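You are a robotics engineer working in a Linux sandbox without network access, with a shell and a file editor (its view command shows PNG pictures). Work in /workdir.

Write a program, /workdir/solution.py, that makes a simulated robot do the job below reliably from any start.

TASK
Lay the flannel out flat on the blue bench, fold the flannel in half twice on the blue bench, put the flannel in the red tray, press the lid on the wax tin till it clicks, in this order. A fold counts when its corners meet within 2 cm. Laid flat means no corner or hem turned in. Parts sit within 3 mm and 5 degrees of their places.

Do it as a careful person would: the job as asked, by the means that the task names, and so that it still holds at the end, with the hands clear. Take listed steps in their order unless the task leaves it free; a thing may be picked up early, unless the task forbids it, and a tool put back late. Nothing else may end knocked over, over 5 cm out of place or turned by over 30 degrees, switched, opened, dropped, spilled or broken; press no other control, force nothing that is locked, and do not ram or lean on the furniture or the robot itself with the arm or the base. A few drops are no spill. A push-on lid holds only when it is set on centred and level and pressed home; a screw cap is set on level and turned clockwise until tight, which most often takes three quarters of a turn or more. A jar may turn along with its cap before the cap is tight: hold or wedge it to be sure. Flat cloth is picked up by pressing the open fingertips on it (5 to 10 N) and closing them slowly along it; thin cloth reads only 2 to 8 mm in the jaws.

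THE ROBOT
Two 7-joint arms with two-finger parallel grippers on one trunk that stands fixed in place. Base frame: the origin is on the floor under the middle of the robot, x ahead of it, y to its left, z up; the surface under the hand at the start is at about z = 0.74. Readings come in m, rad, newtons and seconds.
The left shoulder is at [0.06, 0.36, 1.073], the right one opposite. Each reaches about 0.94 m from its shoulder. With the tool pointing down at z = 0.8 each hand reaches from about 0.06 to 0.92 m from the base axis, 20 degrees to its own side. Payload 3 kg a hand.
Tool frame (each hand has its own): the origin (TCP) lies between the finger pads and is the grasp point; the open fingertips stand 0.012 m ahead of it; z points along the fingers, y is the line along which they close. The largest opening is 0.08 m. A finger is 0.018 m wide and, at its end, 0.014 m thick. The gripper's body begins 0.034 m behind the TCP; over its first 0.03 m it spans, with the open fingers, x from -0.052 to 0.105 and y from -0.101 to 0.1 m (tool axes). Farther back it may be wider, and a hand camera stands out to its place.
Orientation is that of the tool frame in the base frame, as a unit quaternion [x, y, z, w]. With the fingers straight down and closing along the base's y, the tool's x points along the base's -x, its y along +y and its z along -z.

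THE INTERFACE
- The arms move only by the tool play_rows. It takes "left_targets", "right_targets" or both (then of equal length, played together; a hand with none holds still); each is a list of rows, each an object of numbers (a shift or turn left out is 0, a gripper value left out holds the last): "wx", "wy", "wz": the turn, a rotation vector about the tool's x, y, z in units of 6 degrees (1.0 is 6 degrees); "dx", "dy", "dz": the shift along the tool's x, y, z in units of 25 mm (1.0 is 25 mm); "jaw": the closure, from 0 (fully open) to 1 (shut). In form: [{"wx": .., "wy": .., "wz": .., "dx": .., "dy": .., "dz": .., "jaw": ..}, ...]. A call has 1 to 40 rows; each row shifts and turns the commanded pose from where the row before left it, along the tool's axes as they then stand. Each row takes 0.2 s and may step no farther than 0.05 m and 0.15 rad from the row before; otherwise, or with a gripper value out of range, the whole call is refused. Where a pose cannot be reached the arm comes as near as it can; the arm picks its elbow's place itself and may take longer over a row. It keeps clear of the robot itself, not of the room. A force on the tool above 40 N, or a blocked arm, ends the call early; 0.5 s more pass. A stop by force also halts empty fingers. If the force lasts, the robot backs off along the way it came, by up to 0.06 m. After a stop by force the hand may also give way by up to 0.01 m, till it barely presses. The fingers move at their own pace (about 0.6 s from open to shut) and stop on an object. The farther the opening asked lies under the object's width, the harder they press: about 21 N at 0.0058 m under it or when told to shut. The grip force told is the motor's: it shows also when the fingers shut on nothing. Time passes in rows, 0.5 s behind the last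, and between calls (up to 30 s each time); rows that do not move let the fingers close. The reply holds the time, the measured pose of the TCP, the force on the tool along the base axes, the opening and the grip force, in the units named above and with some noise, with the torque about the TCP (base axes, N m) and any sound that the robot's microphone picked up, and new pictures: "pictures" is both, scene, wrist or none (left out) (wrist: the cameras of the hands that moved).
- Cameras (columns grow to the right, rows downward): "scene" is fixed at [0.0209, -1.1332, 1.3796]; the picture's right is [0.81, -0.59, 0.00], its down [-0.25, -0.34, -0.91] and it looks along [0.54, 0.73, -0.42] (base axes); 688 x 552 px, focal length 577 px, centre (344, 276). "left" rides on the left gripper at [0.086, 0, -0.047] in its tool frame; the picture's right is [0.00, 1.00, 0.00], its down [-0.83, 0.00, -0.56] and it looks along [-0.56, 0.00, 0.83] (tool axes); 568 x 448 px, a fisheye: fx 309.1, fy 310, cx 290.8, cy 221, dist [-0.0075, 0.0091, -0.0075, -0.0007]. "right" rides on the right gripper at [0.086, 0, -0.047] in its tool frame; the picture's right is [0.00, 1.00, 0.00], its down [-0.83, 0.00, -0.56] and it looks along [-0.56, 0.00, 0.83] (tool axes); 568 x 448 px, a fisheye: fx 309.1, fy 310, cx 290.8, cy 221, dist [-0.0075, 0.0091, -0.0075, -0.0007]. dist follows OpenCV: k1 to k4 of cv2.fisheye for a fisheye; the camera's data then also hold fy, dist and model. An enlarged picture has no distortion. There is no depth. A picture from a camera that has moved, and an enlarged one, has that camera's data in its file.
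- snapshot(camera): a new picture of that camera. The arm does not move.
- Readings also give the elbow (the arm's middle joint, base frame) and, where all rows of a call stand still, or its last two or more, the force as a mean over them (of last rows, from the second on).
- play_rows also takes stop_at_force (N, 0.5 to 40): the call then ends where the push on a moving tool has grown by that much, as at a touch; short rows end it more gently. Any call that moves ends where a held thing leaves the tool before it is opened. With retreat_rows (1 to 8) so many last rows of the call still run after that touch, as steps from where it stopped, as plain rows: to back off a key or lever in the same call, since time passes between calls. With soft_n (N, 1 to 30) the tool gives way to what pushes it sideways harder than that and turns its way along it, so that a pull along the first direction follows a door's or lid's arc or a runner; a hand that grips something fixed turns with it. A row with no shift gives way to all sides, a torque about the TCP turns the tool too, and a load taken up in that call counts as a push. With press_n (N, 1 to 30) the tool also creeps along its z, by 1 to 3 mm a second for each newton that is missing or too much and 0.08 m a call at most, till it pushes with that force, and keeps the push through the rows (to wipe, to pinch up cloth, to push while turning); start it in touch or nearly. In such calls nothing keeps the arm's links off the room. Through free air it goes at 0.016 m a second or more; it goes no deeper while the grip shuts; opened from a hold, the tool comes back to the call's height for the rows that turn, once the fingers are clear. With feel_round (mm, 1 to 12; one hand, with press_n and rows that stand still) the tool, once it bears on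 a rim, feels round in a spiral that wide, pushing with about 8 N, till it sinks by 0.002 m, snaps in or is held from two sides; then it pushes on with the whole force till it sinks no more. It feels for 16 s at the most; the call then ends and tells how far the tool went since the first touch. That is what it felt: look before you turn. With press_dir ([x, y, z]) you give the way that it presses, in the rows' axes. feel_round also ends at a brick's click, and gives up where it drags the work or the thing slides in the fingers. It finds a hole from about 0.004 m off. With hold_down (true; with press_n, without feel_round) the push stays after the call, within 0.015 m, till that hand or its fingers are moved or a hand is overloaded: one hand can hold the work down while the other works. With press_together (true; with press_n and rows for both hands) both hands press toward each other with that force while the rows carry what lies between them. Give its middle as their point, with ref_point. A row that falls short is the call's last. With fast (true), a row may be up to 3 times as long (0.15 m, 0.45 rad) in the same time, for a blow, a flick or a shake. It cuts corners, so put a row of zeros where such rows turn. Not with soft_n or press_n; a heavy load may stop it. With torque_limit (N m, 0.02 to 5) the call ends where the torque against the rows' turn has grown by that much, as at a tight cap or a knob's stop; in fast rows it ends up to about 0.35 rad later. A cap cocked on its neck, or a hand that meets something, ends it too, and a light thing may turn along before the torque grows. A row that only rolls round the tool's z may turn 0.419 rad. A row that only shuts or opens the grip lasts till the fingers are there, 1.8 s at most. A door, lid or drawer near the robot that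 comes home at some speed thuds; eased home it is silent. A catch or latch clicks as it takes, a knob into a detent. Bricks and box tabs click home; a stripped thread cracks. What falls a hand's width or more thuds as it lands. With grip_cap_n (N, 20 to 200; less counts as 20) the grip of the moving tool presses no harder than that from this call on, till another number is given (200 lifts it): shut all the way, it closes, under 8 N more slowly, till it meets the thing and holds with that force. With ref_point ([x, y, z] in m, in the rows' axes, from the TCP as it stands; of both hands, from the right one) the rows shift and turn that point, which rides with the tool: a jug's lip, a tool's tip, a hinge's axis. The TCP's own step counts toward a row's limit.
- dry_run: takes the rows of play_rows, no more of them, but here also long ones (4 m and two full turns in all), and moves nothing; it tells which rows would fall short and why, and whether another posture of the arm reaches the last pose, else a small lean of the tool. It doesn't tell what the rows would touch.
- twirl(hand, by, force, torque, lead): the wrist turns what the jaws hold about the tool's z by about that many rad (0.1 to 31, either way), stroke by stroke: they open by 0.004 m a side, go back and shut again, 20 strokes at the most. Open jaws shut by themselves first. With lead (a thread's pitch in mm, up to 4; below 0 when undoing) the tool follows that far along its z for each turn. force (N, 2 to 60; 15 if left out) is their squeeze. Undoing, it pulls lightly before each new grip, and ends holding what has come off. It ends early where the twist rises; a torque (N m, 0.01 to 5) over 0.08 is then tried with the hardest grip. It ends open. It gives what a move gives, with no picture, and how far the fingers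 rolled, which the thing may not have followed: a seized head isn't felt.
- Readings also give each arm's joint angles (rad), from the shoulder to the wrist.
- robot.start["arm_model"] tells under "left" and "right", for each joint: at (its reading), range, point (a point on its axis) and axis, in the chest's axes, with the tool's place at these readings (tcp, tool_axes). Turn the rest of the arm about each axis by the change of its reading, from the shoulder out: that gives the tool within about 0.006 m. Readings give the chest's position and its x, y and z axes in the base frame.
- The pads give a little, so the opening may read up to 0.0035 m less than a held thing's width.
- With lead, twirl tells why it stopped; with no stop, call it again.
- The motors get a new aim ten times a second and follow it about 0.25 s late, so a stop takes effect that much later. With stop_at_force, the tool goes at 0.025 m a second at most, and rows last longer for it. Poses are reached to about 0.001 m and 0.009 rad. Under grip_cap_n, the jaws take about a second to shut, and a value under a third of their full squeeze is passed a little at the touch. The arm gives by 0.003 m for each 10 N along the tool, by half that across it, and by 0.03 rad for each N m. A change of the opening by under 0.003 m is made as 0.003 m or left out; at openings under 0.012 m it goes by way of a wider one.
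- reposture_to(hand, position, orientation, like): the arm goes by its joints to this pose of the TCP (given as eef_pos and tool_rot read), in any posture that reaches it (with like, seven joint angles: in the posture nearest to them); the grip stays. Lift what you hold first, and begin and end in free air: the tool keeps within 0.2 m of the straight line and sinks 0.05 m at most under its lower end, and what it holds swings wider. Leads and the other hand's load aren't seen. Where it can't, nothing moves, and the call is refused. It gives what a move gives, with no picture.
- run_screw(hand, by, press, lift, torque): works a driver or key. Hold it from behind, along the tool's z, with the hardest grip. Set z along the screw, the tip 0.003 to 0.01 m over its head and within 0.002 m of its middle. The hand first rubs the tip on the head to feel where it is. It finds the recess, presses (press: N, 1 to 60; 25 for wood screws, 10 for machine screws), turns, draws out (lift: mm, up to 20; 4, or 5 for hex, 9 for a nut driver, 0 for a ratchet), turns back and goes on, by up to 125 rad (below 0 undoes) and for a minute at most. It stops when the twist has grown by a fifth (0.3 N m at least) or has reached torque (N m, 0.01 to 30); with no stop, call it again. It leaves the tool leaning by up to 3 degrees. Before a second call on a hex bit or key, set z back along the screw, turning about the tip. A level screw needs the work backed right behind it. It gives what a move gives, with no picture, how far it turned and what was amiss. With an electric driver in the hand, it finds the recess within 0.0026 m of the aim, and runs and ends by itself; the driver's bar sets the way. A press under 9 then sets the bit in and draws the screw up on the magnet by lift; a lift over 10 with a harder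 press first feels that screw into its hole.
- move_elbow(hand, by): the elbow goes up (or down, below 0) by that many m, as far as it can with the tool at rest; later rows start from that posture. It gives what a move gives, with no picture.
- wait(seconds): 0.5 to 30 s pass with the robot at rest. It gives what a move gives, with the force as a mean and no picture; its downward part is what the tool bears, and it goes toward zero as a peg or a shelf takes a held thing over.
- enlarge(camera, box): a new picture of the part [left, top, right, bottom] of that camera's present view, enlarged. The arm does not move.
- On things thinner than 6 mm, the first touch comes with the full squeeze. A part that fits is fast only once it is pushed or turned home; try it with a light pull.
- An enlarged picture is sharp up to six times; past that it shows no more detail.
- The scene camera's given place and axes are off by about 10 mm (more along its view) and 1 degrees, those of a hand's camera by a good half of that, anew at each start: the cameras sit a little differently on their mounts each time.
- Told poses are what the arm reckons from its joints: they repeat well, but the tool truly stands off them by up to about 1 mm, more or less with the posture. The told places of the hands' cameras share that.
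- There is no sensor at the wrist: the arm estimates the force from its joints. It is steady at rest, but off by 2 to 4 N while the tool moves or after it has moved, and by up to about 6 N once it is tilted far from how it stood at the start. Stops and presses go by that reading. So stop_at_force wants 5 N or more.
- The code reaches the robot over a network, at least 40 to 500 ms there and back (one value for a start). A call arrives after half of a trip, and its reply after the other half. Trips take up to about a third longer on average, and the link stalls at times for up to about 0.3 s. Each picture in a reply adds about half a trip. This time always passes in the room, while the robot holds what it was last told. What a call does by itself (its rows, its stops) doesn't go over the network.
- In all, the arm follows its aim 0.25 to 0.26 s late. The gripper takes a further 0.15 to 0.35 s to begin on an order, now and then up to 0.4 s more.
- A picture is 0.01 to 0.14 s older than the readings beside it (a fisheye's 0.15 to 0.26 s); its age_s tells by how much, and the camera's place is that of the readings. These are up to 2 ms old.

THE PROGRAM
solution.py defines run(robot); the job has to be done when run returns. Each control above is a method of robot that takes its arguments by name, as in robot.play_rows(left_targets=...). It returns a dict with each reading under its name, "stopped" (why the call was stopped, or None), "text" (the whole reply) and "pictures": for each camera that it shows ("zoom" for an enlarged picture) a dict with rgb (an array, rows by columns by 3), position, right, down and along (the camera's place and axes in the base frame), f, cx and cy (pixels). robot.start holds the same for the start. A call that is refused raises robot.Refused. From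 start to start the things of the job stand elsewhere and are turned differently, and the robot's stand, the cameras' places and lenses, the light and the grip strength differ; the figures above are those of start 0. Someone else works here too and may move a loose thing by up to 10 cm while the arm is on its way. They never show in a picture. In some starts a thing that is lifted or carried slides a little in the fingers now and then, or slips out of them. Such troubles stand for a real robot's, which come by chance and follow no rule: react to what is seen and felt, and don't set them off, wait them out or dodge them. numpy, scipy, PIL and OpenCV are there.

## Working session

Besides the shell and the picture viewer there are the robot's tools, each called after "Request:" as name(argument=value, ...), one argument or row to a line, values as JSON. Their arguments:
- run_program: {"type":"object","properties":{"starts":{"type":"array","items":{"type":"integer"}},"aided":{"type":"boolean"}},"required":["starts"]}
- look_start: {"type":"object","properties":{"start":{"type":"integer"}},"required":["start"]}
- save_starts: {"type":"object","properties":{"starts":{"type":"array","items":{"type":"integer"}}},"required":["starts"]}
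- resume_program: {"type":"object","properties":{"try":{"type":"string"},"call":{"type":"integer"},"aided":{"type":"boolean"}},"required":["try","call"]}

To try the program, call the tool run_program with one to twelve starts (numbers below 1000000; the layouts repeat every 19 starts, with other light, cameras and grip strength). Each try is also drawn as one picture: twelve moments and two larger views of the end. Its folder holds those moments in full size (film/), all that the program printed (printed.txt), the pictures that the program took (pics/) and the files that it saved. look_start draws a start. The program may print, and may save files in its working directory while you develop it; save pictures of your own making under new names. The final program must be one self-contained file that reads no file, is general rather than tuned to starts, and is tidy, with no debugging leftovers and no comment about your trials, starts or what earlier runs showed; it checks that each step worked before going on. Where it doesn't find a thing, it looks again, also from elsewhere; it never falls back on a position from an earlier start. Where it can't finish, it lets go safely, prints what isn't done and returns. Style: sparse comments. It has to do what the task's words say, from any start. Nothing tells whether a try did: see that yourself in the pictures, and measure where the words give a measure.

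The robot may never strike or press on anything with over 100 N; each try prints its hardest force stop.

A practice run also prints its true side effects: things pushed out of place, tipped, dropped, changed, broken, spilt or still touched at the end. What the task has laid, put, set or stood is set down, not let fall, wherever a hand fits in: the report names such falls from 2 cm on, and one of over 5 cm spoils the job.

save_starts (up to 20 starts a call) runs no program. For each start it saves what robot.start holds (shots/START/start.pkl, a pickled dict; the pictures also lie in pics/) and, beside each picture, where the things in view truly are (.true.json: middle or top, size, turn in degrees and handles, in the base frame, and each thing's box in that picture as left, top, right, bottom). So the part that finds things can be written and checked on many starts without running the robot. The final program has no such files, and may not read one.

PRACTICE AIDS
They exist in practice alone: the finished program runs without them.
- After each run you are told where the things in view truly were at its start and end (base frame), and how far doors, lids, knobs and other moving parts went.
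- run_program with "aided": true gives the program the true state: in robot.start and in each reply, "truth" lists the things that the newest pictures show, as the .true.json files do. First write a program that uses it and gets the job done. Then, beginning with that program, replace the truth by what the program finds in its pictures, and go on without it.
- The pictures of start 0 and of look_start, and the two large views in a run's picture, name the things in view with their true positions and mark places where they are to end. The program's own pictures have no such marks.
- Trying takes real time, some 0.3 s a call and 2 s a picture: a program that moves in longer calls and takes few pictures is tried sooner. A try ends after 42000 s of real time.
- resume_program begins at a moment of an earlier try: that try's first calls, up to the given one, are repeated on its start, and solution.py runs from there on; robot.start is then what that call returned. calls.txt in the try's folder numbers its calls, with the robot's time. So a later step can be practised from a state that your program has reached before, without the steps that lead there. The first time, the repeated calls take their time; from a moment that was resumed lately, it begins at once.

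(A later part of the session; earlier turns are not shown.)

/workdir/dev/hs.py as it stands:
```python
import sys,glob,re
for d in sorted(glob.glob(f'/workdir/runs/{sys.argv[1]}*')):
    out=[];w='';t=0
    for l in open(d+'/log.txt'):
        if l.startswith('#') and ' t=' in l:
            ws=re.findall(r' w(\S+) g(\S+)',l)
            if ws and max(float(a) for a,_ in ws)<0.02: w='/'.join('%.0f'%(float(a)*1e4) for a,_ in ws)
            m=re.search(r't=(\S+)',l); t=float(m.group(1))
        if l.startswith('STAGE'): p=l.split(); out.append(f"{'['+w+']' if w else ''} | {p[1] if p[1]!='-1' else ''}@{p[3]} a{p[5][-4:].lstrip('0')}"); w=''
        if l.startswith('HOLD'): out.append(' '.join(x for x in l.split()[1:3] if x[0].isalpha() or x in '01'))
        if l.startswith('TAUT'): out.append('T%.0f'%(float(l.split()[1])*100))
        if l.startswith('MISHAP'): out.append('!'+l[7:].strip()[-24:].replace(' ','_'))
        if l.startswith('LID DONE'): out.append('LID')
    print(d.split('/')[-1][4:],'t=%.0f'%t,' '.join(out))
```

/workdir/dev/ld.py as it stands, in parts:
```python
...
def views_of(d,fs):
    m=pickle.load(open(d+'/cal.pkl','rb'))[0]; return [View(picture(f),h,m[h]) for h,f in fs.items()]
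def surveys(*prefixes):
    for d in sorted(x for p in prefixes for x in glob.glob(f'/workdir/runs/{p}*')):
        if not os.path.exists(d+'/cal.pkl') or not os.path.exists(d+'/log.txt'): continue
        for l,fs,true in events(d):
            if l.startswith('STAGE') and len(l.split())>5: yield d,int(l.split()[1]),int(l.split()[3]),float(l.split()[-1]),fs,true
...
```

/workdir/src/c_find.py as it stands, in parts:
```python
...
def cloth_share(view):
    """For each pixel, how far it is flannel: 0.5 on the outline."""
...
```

```bash
cd /workdir; cat dev/dm.py | head -40; cat dev/ar2.py; python3 dev/hs.py 046 | cut -c1-260; ls; ls runs 2>/dev/null | tail -3
```

```text
import sys,glob,cv2,os
sys.path.insert(0,'/workdir'); from mont import mont
r=sys.argv[1]; w=int(sys.argv[2]) if len(sys.argv)>2 else 300
rows=[sorted(glob.glob(d+'/d[0-9]*.png')) for d in sorted(glob.glob(f'/workdir/runs/{r}*'))]
n=int(sys.argv[3]) if len(sys.argv)>3 else max(map(len,rows))
import numpy as np
ims=[];lab=[]
for row in rows:
    for k in range(-(-len(row)//n)*n):
        if k<len(row): ims.append(row[k]); lab.append(row[k].split('/')[-2][9:]+' '+os.path.basename(row[k])[:-4])
        else: ims.append(np.zeros((10,100,3),np.uint8)); lab.append('')
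cv2.imwrite('/workdir/tmp/m.png',mont(ims,n,w,lab))
from ld import *
def arch(view, p):
    out, along = -heading(p[3]), heading(p[3] + 90)
    spots = p[:2] + np.linspace(-0.03, 0.04, 71)[:, None, None] * out + np.linspace(-0.045, 0.045, 31)[:, None] * along
    uv = view.project(np.dstack([spots, np.full(spots.shape[:2], BENCH + 0.003)])).astype(np.float32)
    cloth = cv2.remap(tones(view, 1.0)[0], uv[..., 0], uv[..., 1], cv2.INTER_LINEAR) > 0.2
    reach = 0.04 - 0.001 * cloth[::-1].argmax(0)
    return reach
for pre in sys.argv[1:]:
  for d in sorted(glob.glob('/workdir/runs/'+pre+'*')):
    last=None; on=False; got=None
    for l,fs,true in events(d):
        if l.startswith('FIRST'): on=True; last=fs
        if on and fs is not last: got=fs; on=False; line=l
        if l.startswith('LAYERS') and got:
            p=l.split(); second=[h for h in HANDS if h!=p[1]][0]
            P=dict((h,np.array(q.split(),float)) for h,q,_,_,_ in re.findall(r'([lr]):\[([^\]]*)\] F\[([^\]]*)\] w(\S+) g(\S+)',line))
            r=arch(views_of(d,{second:got[second]})[0],P[second[0]])*1e3
            print(short(d),p[2],p[3],'depth %.0f'%((r[:10].max()+r[-10:].max())/2-r[9:-9].min()),r[::2].round().astype(int)); got=None
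start76 t=863  | @5 a.29 rim !an_arm_fell_short [27/42] | @24 a.34 rim T25 [57/133] | @41 a.33 whole T25 [129/125] | @62 a.39 rim !a_pinch_has_missed [23/0] | @77 a.37 rim !a_pinch_has_missed [19/0] | @90 a.36 rim !a_pinch_has_missed [49/0] | @104 a.36 rim T22
start78 t=593  | @5 a.26 rim T15 [40/34] | @22 a.31 rim T30 [25/21] | @39 a.41 rim T44 [17/27] | @58 a.40 hem T19 [127/125] | @78 a.97 wipe [0/0] | @89 a.91 whole T25 [133/123] | @112 a1.01 whole T25 [135/131] | @135 a.99 hem T24 [129/127] | @158 a1.01 whole T
start79 t=721  | @4 a.25 rim T28 [44/25] | @20 a.34 rim T27 [23/29] | @37 a.50 rim T38 [25/30] | @55 a.46 rim T30 [25/25] | @72 a.71 hem T17 [123/135] | @93 a.88 hem T23 [133/125] | @113 a.99 hem T22 [125/133] | @134 a.97 wipe [0/0] | @144 a.89 hem T24 [133/12
start80 t=683  | @5 a.27 rim !a_pinch_has_missed [2/40] | @19 a.30 rim T25 [40/19] | @36 a.72 hem T45 [128/128] | @64 a.72 hem T24 [124/128] | @85 a.87 whole T26 [124/126] | 0@109 a1.01 fold 0 [25/19] | 1@130 a.51 fold 1 [34/126] | @160 a.30 rim T16 [48/25] | 
start82 t=617  | @5 a.29 rim T25 [20/25] | @21 a.65 hem T21 [125/130] | 0@46 a.98 fold 0 [20/25] | 1@63 a.49 fold 1 [43/50] | 2@90 a.25 stow [43/123] | @110 a.28 rim T17 [75/25] | @128 a.30 rim T18 [43/25] | @145 a.19 shake left  | @159 a.24 rim T24 [27/75] | 
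start85 t=645  | @5 a.25 rim !a_pinch_has_missed [27/0] | @18 a.27 rim T21 [31/27] | @35 a.31 rim T30 [66/20] | @53 a.31 rim T21 [35/35] | @69 a.32 rim T38 [23/27] | @86 a.27 shake right  | @99 a.16 shake right  | @113 a.39 shake right  | @127 a.33 shake right
start88 t=503  | @5 a.28 rim T27 [19/38] | @22 a.41 rim T22 [29/25] | @38 a.43 rim !a_pinch_has_missed [21/0] | @52 a.42 rim T31 [32/23] | @71 a.30 rim T20 [50/27] | @87 a.26 rim T32 [34/23] | @103 a.43 rim T23 [25/25] | @119 a.78 whole T25 [130/126] | @140 a.
start89 t=594  | @5 a.30 rim T19 [63/28] | @21 a.23 shake right  | @37 a.29 rim T34 [59/24] | @54 a.32 rim T21 [32/24] | @71 a.22 rim T34 [32/80] | @88 a.27 hem T20 [129/126] | @108 a.41 rim !a_pinch_has_missed [0/49] | @122 a.38 shake right  | @136 a.24 rim T
start90 t=656  | @5 a.22 shake left !a_pinch_has_missed  | @16 a.23 rim T18 [68/25] | @33 a.31 rim T28 [54/36] | @48 a.30 rim T26 [54/25] | @69 a.20 shake right  | @84 a.32 rim T35 [29/32] | @101 a.57 rim T24 [25/29] | @121 a.75 rim T21 [29/29] | @138 a.68 hem
start92 t=323  | @5 a.30 rim T37 [25/19] | @27 a.60 hem T22 [133/123] | @46 a.94 hem T24 [133/133] | 0@68 a.99 fold 0 [25/25] | 1@87 a.50 fold 1 [34/46] | 2@115 a.25 stow [48/56] | 3@136 a.26 LID
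start93 t=670  | @5 a.31 rim T34 [23/59] | @22 a.33 rim T23 [25/41] | @40 a.27 rim T25 [29/29] | @58 a.30 rim T31 [50/43] | @75 a.21 shake right  | @90 a.34 rim T19 [38/22] | @109 a.54 rim T36 [20/34] | @126 a.43 shake left  | @140 a.35 hem !a_pinch_has_missed
start94 t=717  | @5 a.30 rim T30 [24/35] | @23 a.43 rim T24 [24/63] | @39 a.47 hem T24 [133/133] | @59 a.95 whole T25 [133/133] | @79 a1.02 whole T25 [126/133] | @104 a.85 whole T25 [133/133] | @125 a1.02 whole T26 [123/126] | @155 a.88 whole T25 [133/133] | 0
__pycache__
dev
mont.py
pics
runs
shots
solution.py
src
start0
tmp
046_start92
046_start93
046_start94
```

```bash
cd /workdir/dev; python3 ar2.py 045 046 | cut -c1-170; cd ..; python3 dev/dm.py 046_start85 300 5
```

```text
045_58 0.003 0.0051 depth 24 [  1   2   3   4   4   1  -7 -15 -19 -20 -20 -16   2   4   3   2]
045_58 0.0041 0.0041 depth 28 [  1   2   3   4   4   1 -21 -25 -24 -18  -5   2   3   3   2   1]
045_59 0.0023 0.0046 depth 20 [ -5  -4  -4  -3  -4  -6 -22 -21 -17 -10  -3  -1  -1  -2  -3  -4]
045_59 0.0036 0.0044 depth 29 [  1   2   3   3   1  -5 -17 -26 -25 -20   0   3   3   2   1   0]
045_60 0.0031 0.005 depth 25 [ -5  -5  -4  -3  -5 -15 -28  40  40 -24  -7  -4  -3  -3  -4  -4]
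045_63 0.0032 0.005 depth 26 [ -2  -1   0   1   1   0  -3 -11 -24  -4   1   3   2   1   0  -1]
045_66 0.003 0.0042 depth 23 [-10  -8  -6  -5  -4  -4  -5 -10 -21 -12  -9  -8  -7  -4  -3  -2]
045_74 0.0032 0.0049 depth 29 [ -3  -2  -1  -1  -2  -9 -23  40 -24  -6  -2  -1  -1  -2  -3  -4]
046_76 0.003 0.0046 depth 31 [ -5  -3   0   2   1  -5 -16 -27 -29 -21 -15  -4   1   1   0  -1]
046_78 0.003 0.0023 depth 18 [  3   5   6   5  -1 -14 -15 -12 -10  -8  -7  -6  -4  -2  -2  -3]
046_79 0.0032 0.0049 depth 28 [ -3  -2  -1  -1  -1  -3 -11  40 -30 -25 -18 -11  -6  -4  -3  -4]
046_80 0.0036 0.0134 depth 30 [ -2  -1  -1  -3  -7 -21  40  40  40  40  -9  -1   0  -1  -1  -2]
046_80 0.0036 0.0048 depth 29 [ -3  -2  -1  -1  -4 -11 -24  40 -15  -4   0   1   1   0   0  -1]
046_82 0.004 0.005 depth 31 [  3   3   2   2   2   0 -12  40  40  40   1   5   5   5   5   4]
046_88 0.0042 0.0055 depth 29 [ -3  -3  -2  -1  -1  -3  -9 -22 -27 -29 -23 -25   0   1   0  -1]
046_90 0.0036 0.0025 depth 14 [ 3  4  5  6  6  6  6  3 -2 -8 -4  0  3  5  5  5]
046_92 0.0033 0.005 depth 26 [ -1   0   1   2   1  -3 -12 -21 -17  -2   1   1   1   1   0  -1]
046_93 0.0032 0.0023 depth 11 [ -2  -2  -2  -3  -7 -10 -11  -9  -8  -9  -9  -9  -4   0   0  -1]
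046_93 0.004 0.0023 depth 19 [ -6  -7  -8  -9 -11 -16 -19 -23 -17 -17 -17 -10  -5  -2  -2  -4]
046_94 0.0035 0.0049 depth 27 [ -1   0   2   3   2   0  -8 -24  40 -23  -5   0   2   2   1   0]
```

View /workdir/tmp/m.png

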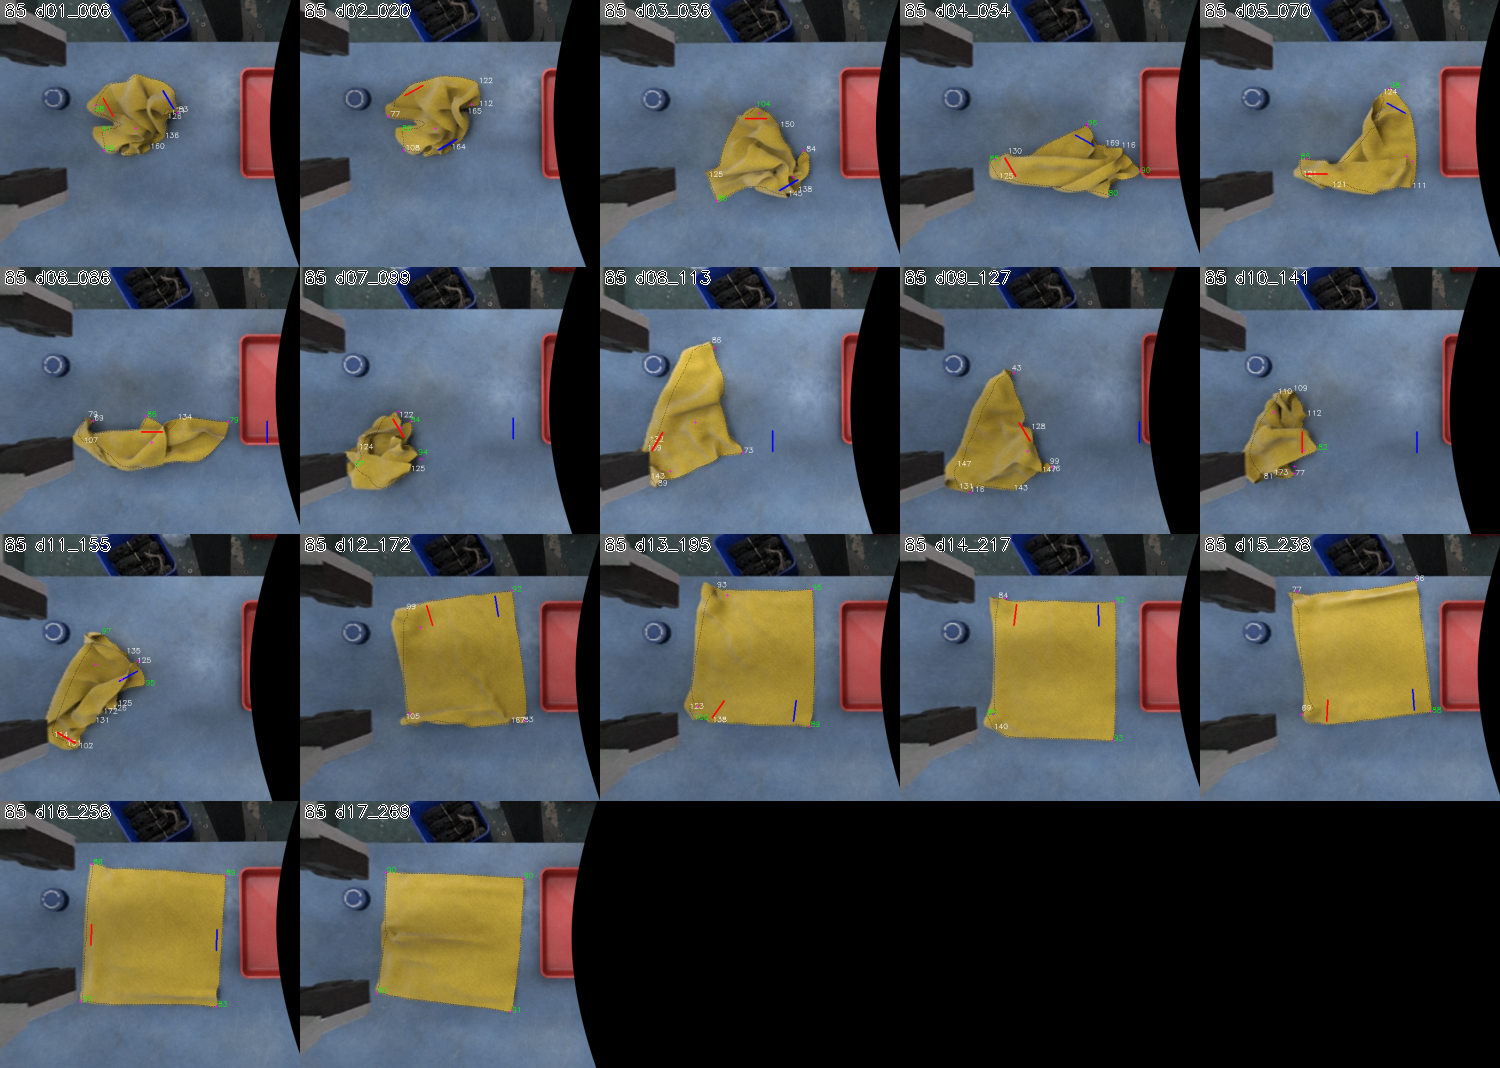

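```bash
cd /workdir; grep -E '^(STRIP|HOLD|STATE|STAGE|BENCH|SHAPE|CORNERS|MISHAP|CAL|LAY)' runs/046_start85/log.txt | cut -c1-220; ls runs/046_start85 | head -50
```

```text
CAL 1307 962 array([ 0.0065,  0.0065, -0.0164, -0.0045,  0.0107, -0.0013, -0.0026, -0.0038, -0.0042,  0.0063,  0.0046, -0.0062])
BENCH 0.356 (array([0.548, 0.234]), 0) [ 0.66  -0.536] [ 0.49  -0.338]
SHAPE 0 off [-0.1516 -0.1972 -0.163  -0.1418] stray 0.0363 blunt 0.0313 skew 0.0390 area 0.249 [[0.46, -0.242], [0.635, -0.203], [0.595, -0.076], [0.429, -0.056]]
STAGE -1 call 5 area 0.25
HOLD rim  (array([ 0.4928, -0.0707]), array([0.866, 0.5  ])) (array([ 0.5108, -0.2167]), array([0.866, 0.5  ])) 7.028396238949597 0.14710540438746633 [-67.0284 112.9716]
STATE 1 call 6 area 0.25 [(99, 1.4, 0.12, (77, 73)), (92, 1.6, 0.24, (49, 47)), (99, 1.7, 0.21, (46, 105)), (161, 0.0, 1.69, False), (136, 0.8, 0.17, False), (127, 1.0, 0.7, False), (121, 3.1, 1.88, False), (84, 2.0, 0.4
MISHAP a pinch has missed
SHAPE 0 off [-0.1674 -0.2373 -0.1206 -0.098 ] stray 0.0378 blunt 0.0368 skew 0.0034 area 0.266 [[0.452, -0.26], [0.602, -0.197], [0.629, -0.108], [0.435, -0.029]]
STAGE -1 call 18 area 0.27
HOLD rim  (array([ 0.4705, -0.2033]), array([-0.5  ,  0.866])) (array([ 0.6025, -0.1213]), array([-0.5  ,  0.866])) -58.15094868094471 0.15539626765144646 [-91.8491  88.1509]
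STATE 2 call 20 area 0.27 [(77, 1.4, 0.14, False), (89, 1.8, 0.24, (53, 47)), (109, 1.4, 0.5, False), (165, 0.0, 1.8, False), (166, 0.0, 1.86, False), (112, 1.0, 0.15, False), (123, 1.2, 0.36, False)]
LAY way 1  [ 0.704 -0.096] 0 from [ 0.346 -0.096]
SHAPE 0 off [-0.0957 -0.2692 -0.1047 -0.0644] stray 0.0192 blunt 0.0302 skew 0.0107 area 0.308 [[0.723, -0.23], [0.712, 0.004], [0.657, 0.03], [0.484, -0.114]]
STAGE -1 call 35 area 0.31
HOLD rim  (array([ 0.5387, -0.1005]), array([0., 1.])) (array([ 0.7007, -0.0205]), array([-0.5  ,  0.866])) -63.71858897867983 0.1806765064971094 [-86.2814  63.7186]
STATE 3 call 36 area 0.31 [(125, 1.1, 0.22, False), (87, 2.0, 0.08, (63, 119)), (146, 0.0, 0.91, False), (139, 1.0, 0.91, False), (85, 2.3, 0.72, False), (151, 0.0, 0.5, False), (105, 2.3, 0.29, (77, 222))]
LAY way 1  [ 0.704 -0.096] 0 from [ 0.346 -0.096]
SHAPE 0 off [ 0.0952  0.1821 -0.1854 -0.2902] stray 0.0393 blunt 0.1440 skew 0.3005 area 0.308 [[0.587, 0.014], [0.671, -0.403], [0.722, 0.107], [0.588, 0.054]]
STAGE -1 call 53 area 0.31
HOLD rim  (array([ 0.5914, -0.0321]), array([0.5  , 0.866])) (array([ 0.6574, -0.2121]), array([0.866, 0.5  ])) 20.13630342824814 0.1917185437040455 [-50.1363  99.8637]
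STATE 4 call 54 area 0.31 [(130, 0.9, 0.31, False), (88, 2.4, 0.1, (51, 49)), (125, 1.3, 0.21, False), (81, 0.3, 0.41, (276, 45)), (90, 2.7, 0.41, (83, 81)), (116, 0.8, 0.73, False), (169, 0.0, 0.99, False), (96, 1.3, 0.
LAY way 1  [ 0.71  -0.096] 0 from [ 0.346 -0.096]
SHAPE 0 off [ 0.0046 -0.1256 -0.2341 -0.121 ] stray 0.0406 blunt 0.0221 skew 0.0359 area 0.319 [[0.469, 0.021], [0.69, -0.231], [0.718, -0.029], [0.675, 0.057]]
STAGE -1 call 69 area 0.32
HOLD rim  (array([ 0.6732, -0.1965]), array([0., 1.])) (array([ 0.5132, -0.0025]), array([0.5  , 0.866])) 39.51384357499569 0.2514676917617848 [-69.5138 140.4862]
STATE 5 call 70 area 0.32 [(98, 1.7, 0.24, (250, 25)), (125, 0.5, 0.93, False), (86, 2.2, 0.34, (108, 40)), (121, 1.7, 0.39, False), (121, 0.7, 0.7, False), (111, 1.7, 0.16, False)]
LAY way 1  [ 0.71  -0.096] 0 from [ 0.346 -0.096]
SHAPE 0 off [ 0.0753 -0.1529 -0.1436 -0.2106] stray 0.0262 blunt 0.0240 skew 0.0671 area 0.267 [[0.619, 0.092], [0.646, -0.313], [0.737, -0.16], [0.718, 0.025]]
STAGE -1 call 86 area 0.27
STATE 6 call 86 area 0.27 [(69, 4.1, 1.03, False), (79, 3.2, 1.03, False), (107, 2.4, 0.36, False), (80, 1.7, 0.23, (124, 125)), (135, 0.6, 0.45, False), (86, 1.6, 0.19, (62, 39))]
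HOLD shake right
STRIP right [0.4546 0.0085] [ 0.7374 -0.3285]
SHAPE 0 off [-0.1506 -0.2184 -0.2179 -0.1849] stray 0.0152 blunt 0.0306 skew 0.0616 area 0.157 [[0.582, -0.242], [0.722, -0.355], [0.8, -0.275], [0.72, -0.196]]
STAGE -1 call 99 area 0.16
STATE 7 call 99 area 0.16 [(124, 1.3, 0.13, False), (98, 2.9, 0.44, (27, 84)), (126, 0.9, 0.47, False), (94, 2.2, 0.28, (125, 41)), (84, 2.7, 0.39, (56, 19)), (122, 1.3, 0.63, False)]
HOLD shake right
STRIP right [0.4546 0.0085] [ 0.7374 -0.3285]
SHAPE 0 off [-0.1006 -0.0845 -0.0209 -0.1303] stray 0.0184 blunt 0.0354 skew 0.2147 area 0.393 [[0.572, -0.317], [0.793, -0.379], [0.703, -0.151], [0.4, -0.215]]
STAGE -1 call 113 area 0.39
STATE 8 call 113 area 0.39 [(132, 0.8, 0.53, False), (139, 0.8, 0.91, False), (144, 0.0, 0.28, False), (89, 0.4, 0.5, False), (74, 2.5, 0.36, False), (87, 2.1, 0.75, False)]
HOLD shake right
STRIP right [0.4546 0.0085] [ 0.7374 -0.3285]
SHAPE 0 off [-0.0958 -0.2271 -0.1004 -0.0376] stray 0.0163 blunt 0.0194 skew 0.1193 area 0.331 [[0.489, -0.225], [0.7, -0.326], [0.801, -0.345], [0.761, -0.119]]
STAGE -1 call 127 area 0.33
STATE 9 call 127 area 0.33 [(148, 0.0, 0.95, False), (131, 1.1, 0.18, False), (116, 0.2, 0.28, False), (144, 0.0, 0.29, False), (147, 0.0, 1.63, False), (77, 2.9, 1.45, False), (100, 1.7, 1.09, False), (128, 0.8, 0.32, F
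HOLD shake right
STRIP right [0.4546 0.0085] [ 0.7374 -0.3285]
SHAPE 0 off [-0.1149 -0.2235 -0.2062 -0.1441] stray 0.0161 blunt 0.0341 skew 0.0908 area 0.198 [[0.517, -0.261], [0.701, -0.373], [0.775, -0.297], [0.694, -0.204]]
STAGE -1 call 141 area 0.20
STATE 10 call 141 area 0.20 [(111, 1.9, 0.23, False), (81, 0.5, 0.61, False), (174, 0.0, 1.09, False), (78, 2.8, 0.48, False), (83, 2.7, 0.13, (79, 74)), (112, 0.6, 0.5, False), (109, 2.5, 0.38, False)]
HOLD shake right
STRIP right [0.4546 0.0085] [ 0.7374 -0.3285]
SHAPE 0 off [-0.0605 -0.2635 -0.0712 -0.1723] stray 0.0159 blunt 0.0117 skew 0.0210 area 0.267 [[0.484, -0.241], [0.725, -0.361], [0.769, -0.311], [0.59, -0.124]]
STAGE -1 call 154 area 0.27
HOLD rim  (array([ 0.5964, -0.1684]), array([-0.5  ,  0.866])) (array([ 0.7464, -0.3184]), array([0.5  , 0.866])) 45.0 0.21213203435596428 [-15. 105.]
STATE 11 call 155 area 0.27 [(115, 2.0, 0.62, False), (152, 0.0, 1.22, False), (102, 3.2, 0.72, False), (131, 1.0, 0.48, False), (172, 0.0, 1.61, False), (126, 1.2, 0.86, False), (125, 1.6, 0.39, False), (96, 2.4, 0.28, 
LAY way 1  [ 0.722 -0.096] 0 from [ 0.346 -0.096]
SHAPE 0 off [-0.0458 -0.0324 -0.0019 -0.0612] stray 0.0098 blunt 0.0120 skew 0.0005 area 0.797 [[0.427, -0.229], [0.711, -0.222], [0.71, 0.076], [0.385, 0.037]]
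STAGE -1 call 171 area 0.80
HOLD hem  (array([ 0.4255, -0.0014]), array([0.9902, 0.1399])) (array([ 0.4483, -0.165 ]), array([0.9591, 0.2832])) 7.924729962088804 0.1652621369955193 [-89.8828  98.5242]
STATE 12 call 172 area 0.80 [(99, 2.6, 0.52, False), (105, 0.9, 1.06, False), (168, 0.0, 1.45, False), (84, 0.4, 0.61, False), (93, 1.0, 0.18, (321, 259))]
LAY way -1  [ 0.428 -0.084] 0 from [ 0.878 -0.084]
SHAPE 0 off [-0.0126 -0.0243  0.0039 -0.0693] stray 0.0113 blunt 0.0151 skew 0.0163 area 0.847 [[0.387, -0.22], [0.701, -0.266], [0.721, 0.039], [0.387, 0.041]]
STAGE -1 call 194 area 0.85
HOLD hem  (array([ 0.6811, -0.0057]), array([-0.9915,  0.1301])) (array([ 0.677 , -0.1928]), array([-0.8126,  0.5829])) -1.2538660956799959 0.18711393518969124 [-96.22    55.5999]
STATE 13 call 195 area 0.85 [(124, 1.0, 0.35, False), (100, 2.4, 0.38, (30, 34)), (138, 0.4, 0.32, False), (90, 1.6, 0.25, (291, 333)), (95, 1.3, 0.17, (332, 238)), (94, 0.6, 0.64, False)]
LAY way 1 edge [ 0.71  -0.096] 0 from [ 0.306 -0.096]
SHAPE 0 off [-0.0013 -0.03    0.0076 -0.0398] stray 0.0118 blunt 0.0147 skew 0.0047 area 0.907 [[0.411, -0.244], [0.74, -0.257], [0.754, 0.043], [0.416, 0.046]]
STAGE -1 call 216 area 0.91
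HOLD hem  (array([0.4479, 0.003 ]), array([0.999 , 0.0441])) (array([ 0.4467, -0.1999]), array([ 0.9937, -0.1119])) -0.33401059712070946 0.20291226213033456 [-87.1391  83.9074]
STATE 14 call 217 area 0.91 [(85, 1.9, 0.55, False), (80, 1.7, 0.32, (18, 78)), (141, 0.0, 0.2, False), (94, 1.5, 0.18, (294, 336)), (93, 1.3, 0.2, (335, 286))]
LAY way -1  [ 0.434 -0.09 ] 0 from [ 0.884 -0.09 ]
SHAPE 0 off [-0.0116 -0.0327 -0.013  -0.0316] stray 0.0142 blunt 0.0074 skew 0.0008 area 0.876 [[0.401, -0.249], [0.717, -0.212], [0.684, 0.083], [0.369, 0.048]]
STAGE -1 call 237 area 0.88
HOLD hem  (array([0.6532, 0.0397]), array([-0.9963, -0.0862])) (array([ 0.6804, -0.1704]), array([-0.9991,  0.0434])) 7.38945991270171 0.21185219321020743 [-92.4463  80.1231]
STATE 15 call 238 area 0.88 [(77, 3.2, 0.28, False), (69, 5.5, 0.73, False), (88, 2.2, 0.19, (304, 321)), (97, 1.1, 0.46, False)]
LAY way 1 edge [ 0.704 -0.096] 0 from [ 0.306 -0.096]
SHAPE 0 off [-0.0004 -0.0101 -0.0004  0.0047] stray 0.0050 blunt 0.0052 skew 0.0125 area 0.996 [[0.742, -0.282], [0.748, 0.048], [0.429, 0.07], [0.408, -0.259]]
CORNERS [ 0.0035 -0.0016  0.0017  0.0022] [0.0016 0.0025 0.0021 0.0014]
STAGE 0 call 257 area 1.00
STATE 16 call 258 area 1.00 [(87, 1.3, 0.26, (326, 334)), (93, 0.8, 0.22, (336, 328)), (84, 2.7, 0.36, (330, 321)), (89, 1.7, 0.21, (322, 325))]
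HOLD fold 0 [ 0.5818 -0.1056] -2.3970385050857317 to [ 0.554 -0.096] 0
MISHAP a pinch has missed
SHAPE 0 off [-0.0002 -0.0014  0.0041 -0.0307] stray 0.0084 blunt 0.0049 skew 0.0029 area 0.961 [[0.721, -0.287], [0.764, 0.04], [0.436, 0.068], [0.423, -0.266]]
STAGE -1 call 269 area 0.96
STATE 17 call 269 area 0.96 [(90, 1.7, 0.02, (332, 297)), (91, 1.3, 0.17, (297, 330)), (91, 2.0, 0.22, (330, 327)), (91, 1.7, 0.12, (327, 332))]
cal.pkl
calls.txt
d01_006.png
d02_020.png
d03_036.png
d04_054.png
d05_070.png
d06_086.png
d07_099.png
d08_113.png
d09_127.png
d10_141.png
d11_155.png
d12_172.png
d13_195.png
d14_217.png
d15_238.png
d16_258.png
d17_269.png
film
film.png
log.txt
pics
printed.txt
solution.py
```

```bash
cd /workdir/dev; cat ld.py | head -60; cat vw.py | head -40
```

```text
"""Loads the surveys of logged runs: for d, s in surveys('035')."""
import sys,re,glob,os,json,pickle,numpy as np,cv2
src=''.join(open(f).read() for f in sorted(glob.glob('/workdir/src/[a-g]_*.py'))).replace("LOG = open('log.txt', 'a')","LOG = open('/dev/null', 'a')")
exec(src,globals())
def picture(f):
    p=json.load(open(f[:-4]+'.json')); p['rgb']=cv2.imread(f)[...,::-1]; return p
def events(d):
    """Yields (line, newest picture files, newest true corners)."""
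    nums=sorted({int(os.path.basename(f)[:3]) for f in glob.glob(d+'/pics/*t.json')})[1:]; k=-1; true=None; fs={}
    for l in open(d+'/log.txt'):
        if l.startswith('#') and 'play_rows' in l and l.strip().endswith(']'):
            k+=1; fs={h:f'{d}/pics/{nums[k]:03d}_{h}.png' for h in HANDS if k<len(nums) and os.path.exists(f'{d}/pics/{nums[k]:03d}_{h}.png')}
        if 'TRUE' in l: true=np.array(eval(re.search(r'\[\[.*\]\]',l).group(0)))
        yield l,fs,true
def views_of(d,fs):
    m=pickle.load(open(d+'/cal.pkl','rb'))[0]; return [View(picture(f),h,m[h]) for h,f in fs.items()]
def surveys(*prefixes):
    for d in sorted(x for p in prefixes for x in glob.glob(f'/workdir/runs/{p}*')):
        if not os.path.exists(d+'/cal.pkl') or not os.path.exists(d+'/log.txt'): continue
        for l,fs,true in events(d):
            if l.startswith('STAGE') and len(l.split())>5: yield d,int(l.split()[1]),int(l.split()[3]),float(l.split()[-1]),fs,true
def short(d): return d.split('/')[-1][:3]+'_'+d.split('start')[1]
"""vw.py RUN first last [hands] [box]: pictures taken between two calls."""
from ld import *
d=glob.glob('/workdir/runs/'+sys.argv[1]+'*')[0]; a,b=int(sys.argv[2]),int(sys.argv[3]); hands=[h for h in HANDS if h[0] in (sys.argv[4] if len(sys.argv)>4 else 'lr')]
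box=eval(sys.argv[5]) if len(sys.argv)>5 else (134,60,434,400); cols=[]; last=None
for l,fs,true in events(d):
    if l.startswith('#') and fs is not last:
        last=fs; n=int(l[1:].split()[0])
        if a<=n<=b and fs:
            ims=[cv2.imread(fs[h])[box[1]:box[3],box[0]:box[2]].copy() for h in hands if h in fs]
            cv2.putText(ims[0],str(n),(4,16),0,.6,(255,255,255),2)
            if len(ims)==len(hands): cols.append(np.vstack(ims))
im=np.hstack(cols); f=min(2,1500/im.shape[1]); cv2.imwrite(os.environ.get('O','/workdir/tmp/m.png'),cv2.resize(im,None,fx=f,fy=f,interpolation=cv2.INTER_CUBIC))
```

```bash
cd /workdir/dev; cat > t1.py <<'E'
from ld import *
out=[]
for d,st,call,area,fs,true in surveys('046_start85'):
    if call in (113,216):
        vs=views_of(d,fs)
        for v in vs:
            s=cloth_share(v); im=v.rgb[...,::-1].copy()
            cv2.drawContours(im,cv2.findContours((s>0.5).astype(np.uint8),cv2.RETR_EXTERNAL,cv2.CHAIN_APPROX_NONE)[0],-1,(0,0,255),1)
            cv2.line(im,(0,int(v.above_fingers)),(568,int(v.above_fingers)),(255,255,255))
            out.append(im)
        print(call,true)
cv2.imwrite('/workdir/tmp/m.png',np.vstack([np.hstack(out[:2]),np.hstack(out[2:])]))
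E
python3 t1.py
```

```text
113 [[ 0.702 -0.133  0.741]
 [ 0.748 -0.31   0.767]
 [ 0.628 -0.248  0.745]
 [ 0.448 -0.201  0.741]]
216 [[ 0.406 -0.223  0.741]
 [ 0.415  0.043  0.741]
 [ 0.752  0.039  0.743]
 [ 0.69  -0.253  0.741]]
```

View /workdir/tmp/m.png

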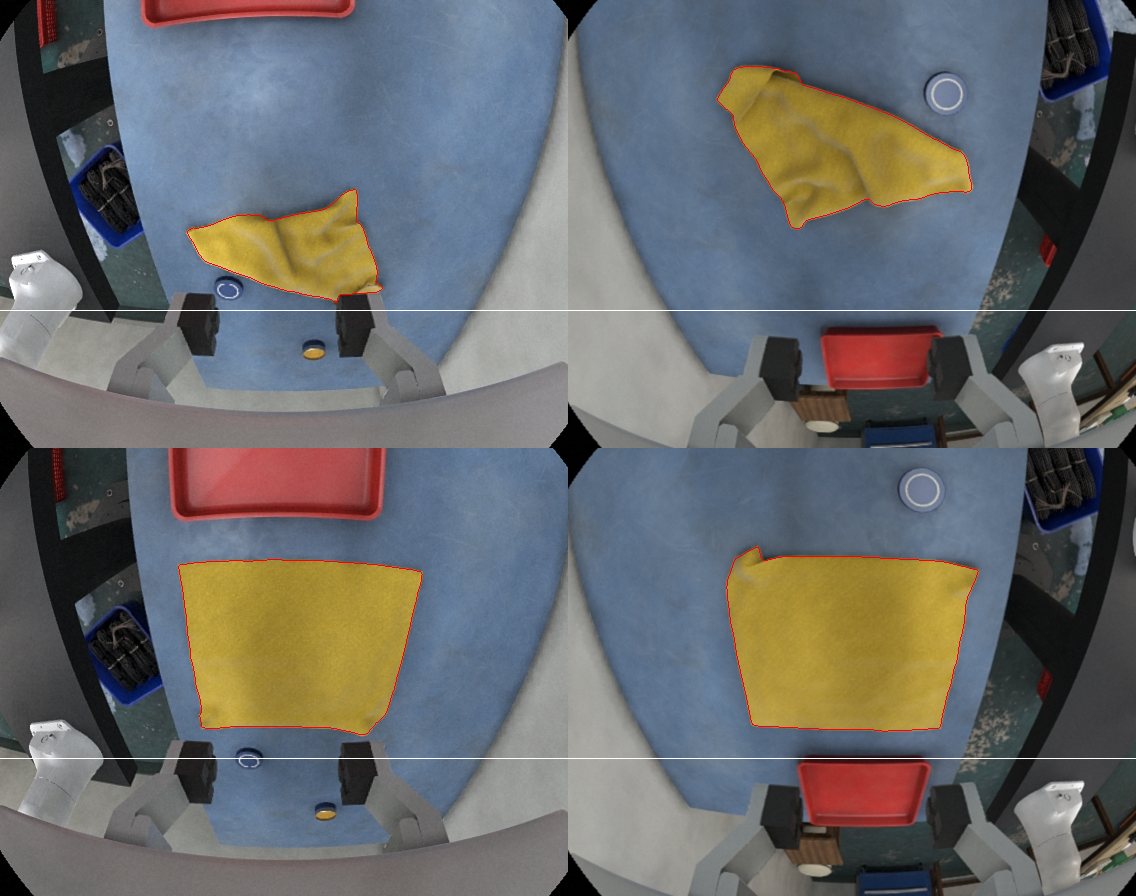

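```bash
cd /workdir; python3 dev/dm.py 046_start89 300 6; python3 dev/hs.py 046 | grep -E 'start(89|78|90|79|93|82)' | cut -c1-900
```

```text
start78 t=593  | @5 a.26 rim T15 [40/34] | @22 a.31 rim T30 [25/21] | @39 a.41 rim T44 [17/27] | @58 a.40 hem T19 [127/125] | @78 a.97 wipe [0/0] | @89 a.91 whole T25 [133/123] | @112 a1.01 whole T25 [135/131] | @135 a.99 hem T24 [129/127] | @158 a1.01 whole T25 [133/131] | @178 a1.01 whole again T25 [135/133] | @200 a1.01 hem T24 [129/131] | 0@230 a1.02 fold 0 [27/25] | 1@250 a.51 fold 1 !_layer_has_stayed_behind [30/23] | @273 a.42
start79 t=721  | @4 a.25 rim T28 [44/25] | @20 a.34 rim T27 [23/29] | @37 a.50 rim T38 [25/30] | @55 a.46 rim T30 [25/25] | @72 a.71 hem T17 [123/135] | @93 a.88 hem T23 [133/125] | @113 a.99 hem T22 [125/133] | @134 a.97 wipe [0/0] | @144 a.89 hem T24 [133/125] | @165 a.99 whole T25 [122/129] | @186 a.94 wipe [0/0] | @196 a.91 whole T24 [125/131] | 0@217 a.97 fold 0 [27/17] | 1@236 a.51 fold 1 [32/47] | 2@264 a.25 stow [49/61] | 3@284 a.26 !e_grip_on_the_lid_is_off LID
start82 t=617  | @5 a.29 rim T25 [20/25] | @21 a.65 hem T21 [125/130] | 0@46 a.98 fold 0 [20/25] | 1@63 a.49 fold 1 [43/50] | 2@90 a.25 stow [43/123] | @110 a.28 rim T17 [75/25] | @128 a.30 rim T18 [43/25] | @145 a.19 shake left  | @159 a.24 rim T24 [27/75] | @176 a.32 hem T25 [127/132] | @196 a.48 hem T17 !an_arm_fell_short [27/25] | @217 a.39 hem !a_pinch_has_missed [0/27] | @231 a.39 shake left !a_pinch_has_missed  | @241 a.39 shake right  | @256 a.43
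start89 t=594  | @5 a.30 rim T19 [63/28] | @21 a.23 shake right  | @37 a.29 rim T34 [59/24] | @54 a.32 rim T21 [32/24] | @71 a.22 rim T34 [32/80] | @88 a.27 hem T20 [129/126] | @108 a.41 rim !a_pinch_has_missed [0/49] | @122 a.38 shake right  | @136 a.24 rim T20 [46/18] | @153 a.29 rim T36 [28/38] | @170 a.23 shake right  | @185 a.35 rim T21 [35/24] | @201 a.57 rim T38 [32/32] | @218 a.27 rim !a_pinch_has_missed [0/32] | @232 a.25 rim T27 [24/24] | @249 a.47 rim !a_pinch_has_missed [24/0] | @262 a.45 rim T22 [24/24] | @279 a.63
start90 t=656  | @5 a.22 shake left !a_pinch_has_missed  | @16 a.23 rim T18 [68/25] | @33 a.31 rim T28 [54/36] | @48 a.30 rim T26 [54/25] | @69 a.20 shake right  | @84 a.32 rim T35 [29/32] | @101 a.57 rim T24 [25/29] | @121 a.75 rim T21 [29/29] | @138 a.68 hem T25 [130/133] | @160 a.95 hem T20 [130/122] | @182 a.96 whole T24 [126/126] | @203 a.97 hem T23 [122/133] | @224 a.99 whole T25 [126/130] | @246 a.99 wipe [0/0] | @256 a.92 whole T25 [126/126] | 0@277 a1.00 fold 0 [22/18] | 1@296 a.50 fold 1 !_layer_has_stayed_behind [36/25] | @321 a.40
start93 t=670  | @5 a.31 rim T34 [23/59] | @22 a.33 rim T23 [25/41] | @40 a.27 rim T25 [29/29] | @58 a.30 rim T31 [50/43] | @75 a.21 shake right  | @90 a.34 rim T19 [38/22] | @109 a.54 rim T36 [20/34] | @126 a.43 shake left  | @140 a.35 hem !a_pinch_has_missed [22/0] | @153 a.34 rim T38 [34/23] | @169 a.57 whole T24 [128/128] | 0@191 a1.01 fold 0 [25/25] | 1@210 a.51 fold 1 !_layer_has_stayed_behind [32/23] | @232 a.42 hem T26 [126/124] | 0@253 a1.01 fold 0 [25/25] | 1@274 a.51 fold 1 !_layer_has_stayed_behind [40/23] | @296 a.41
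```

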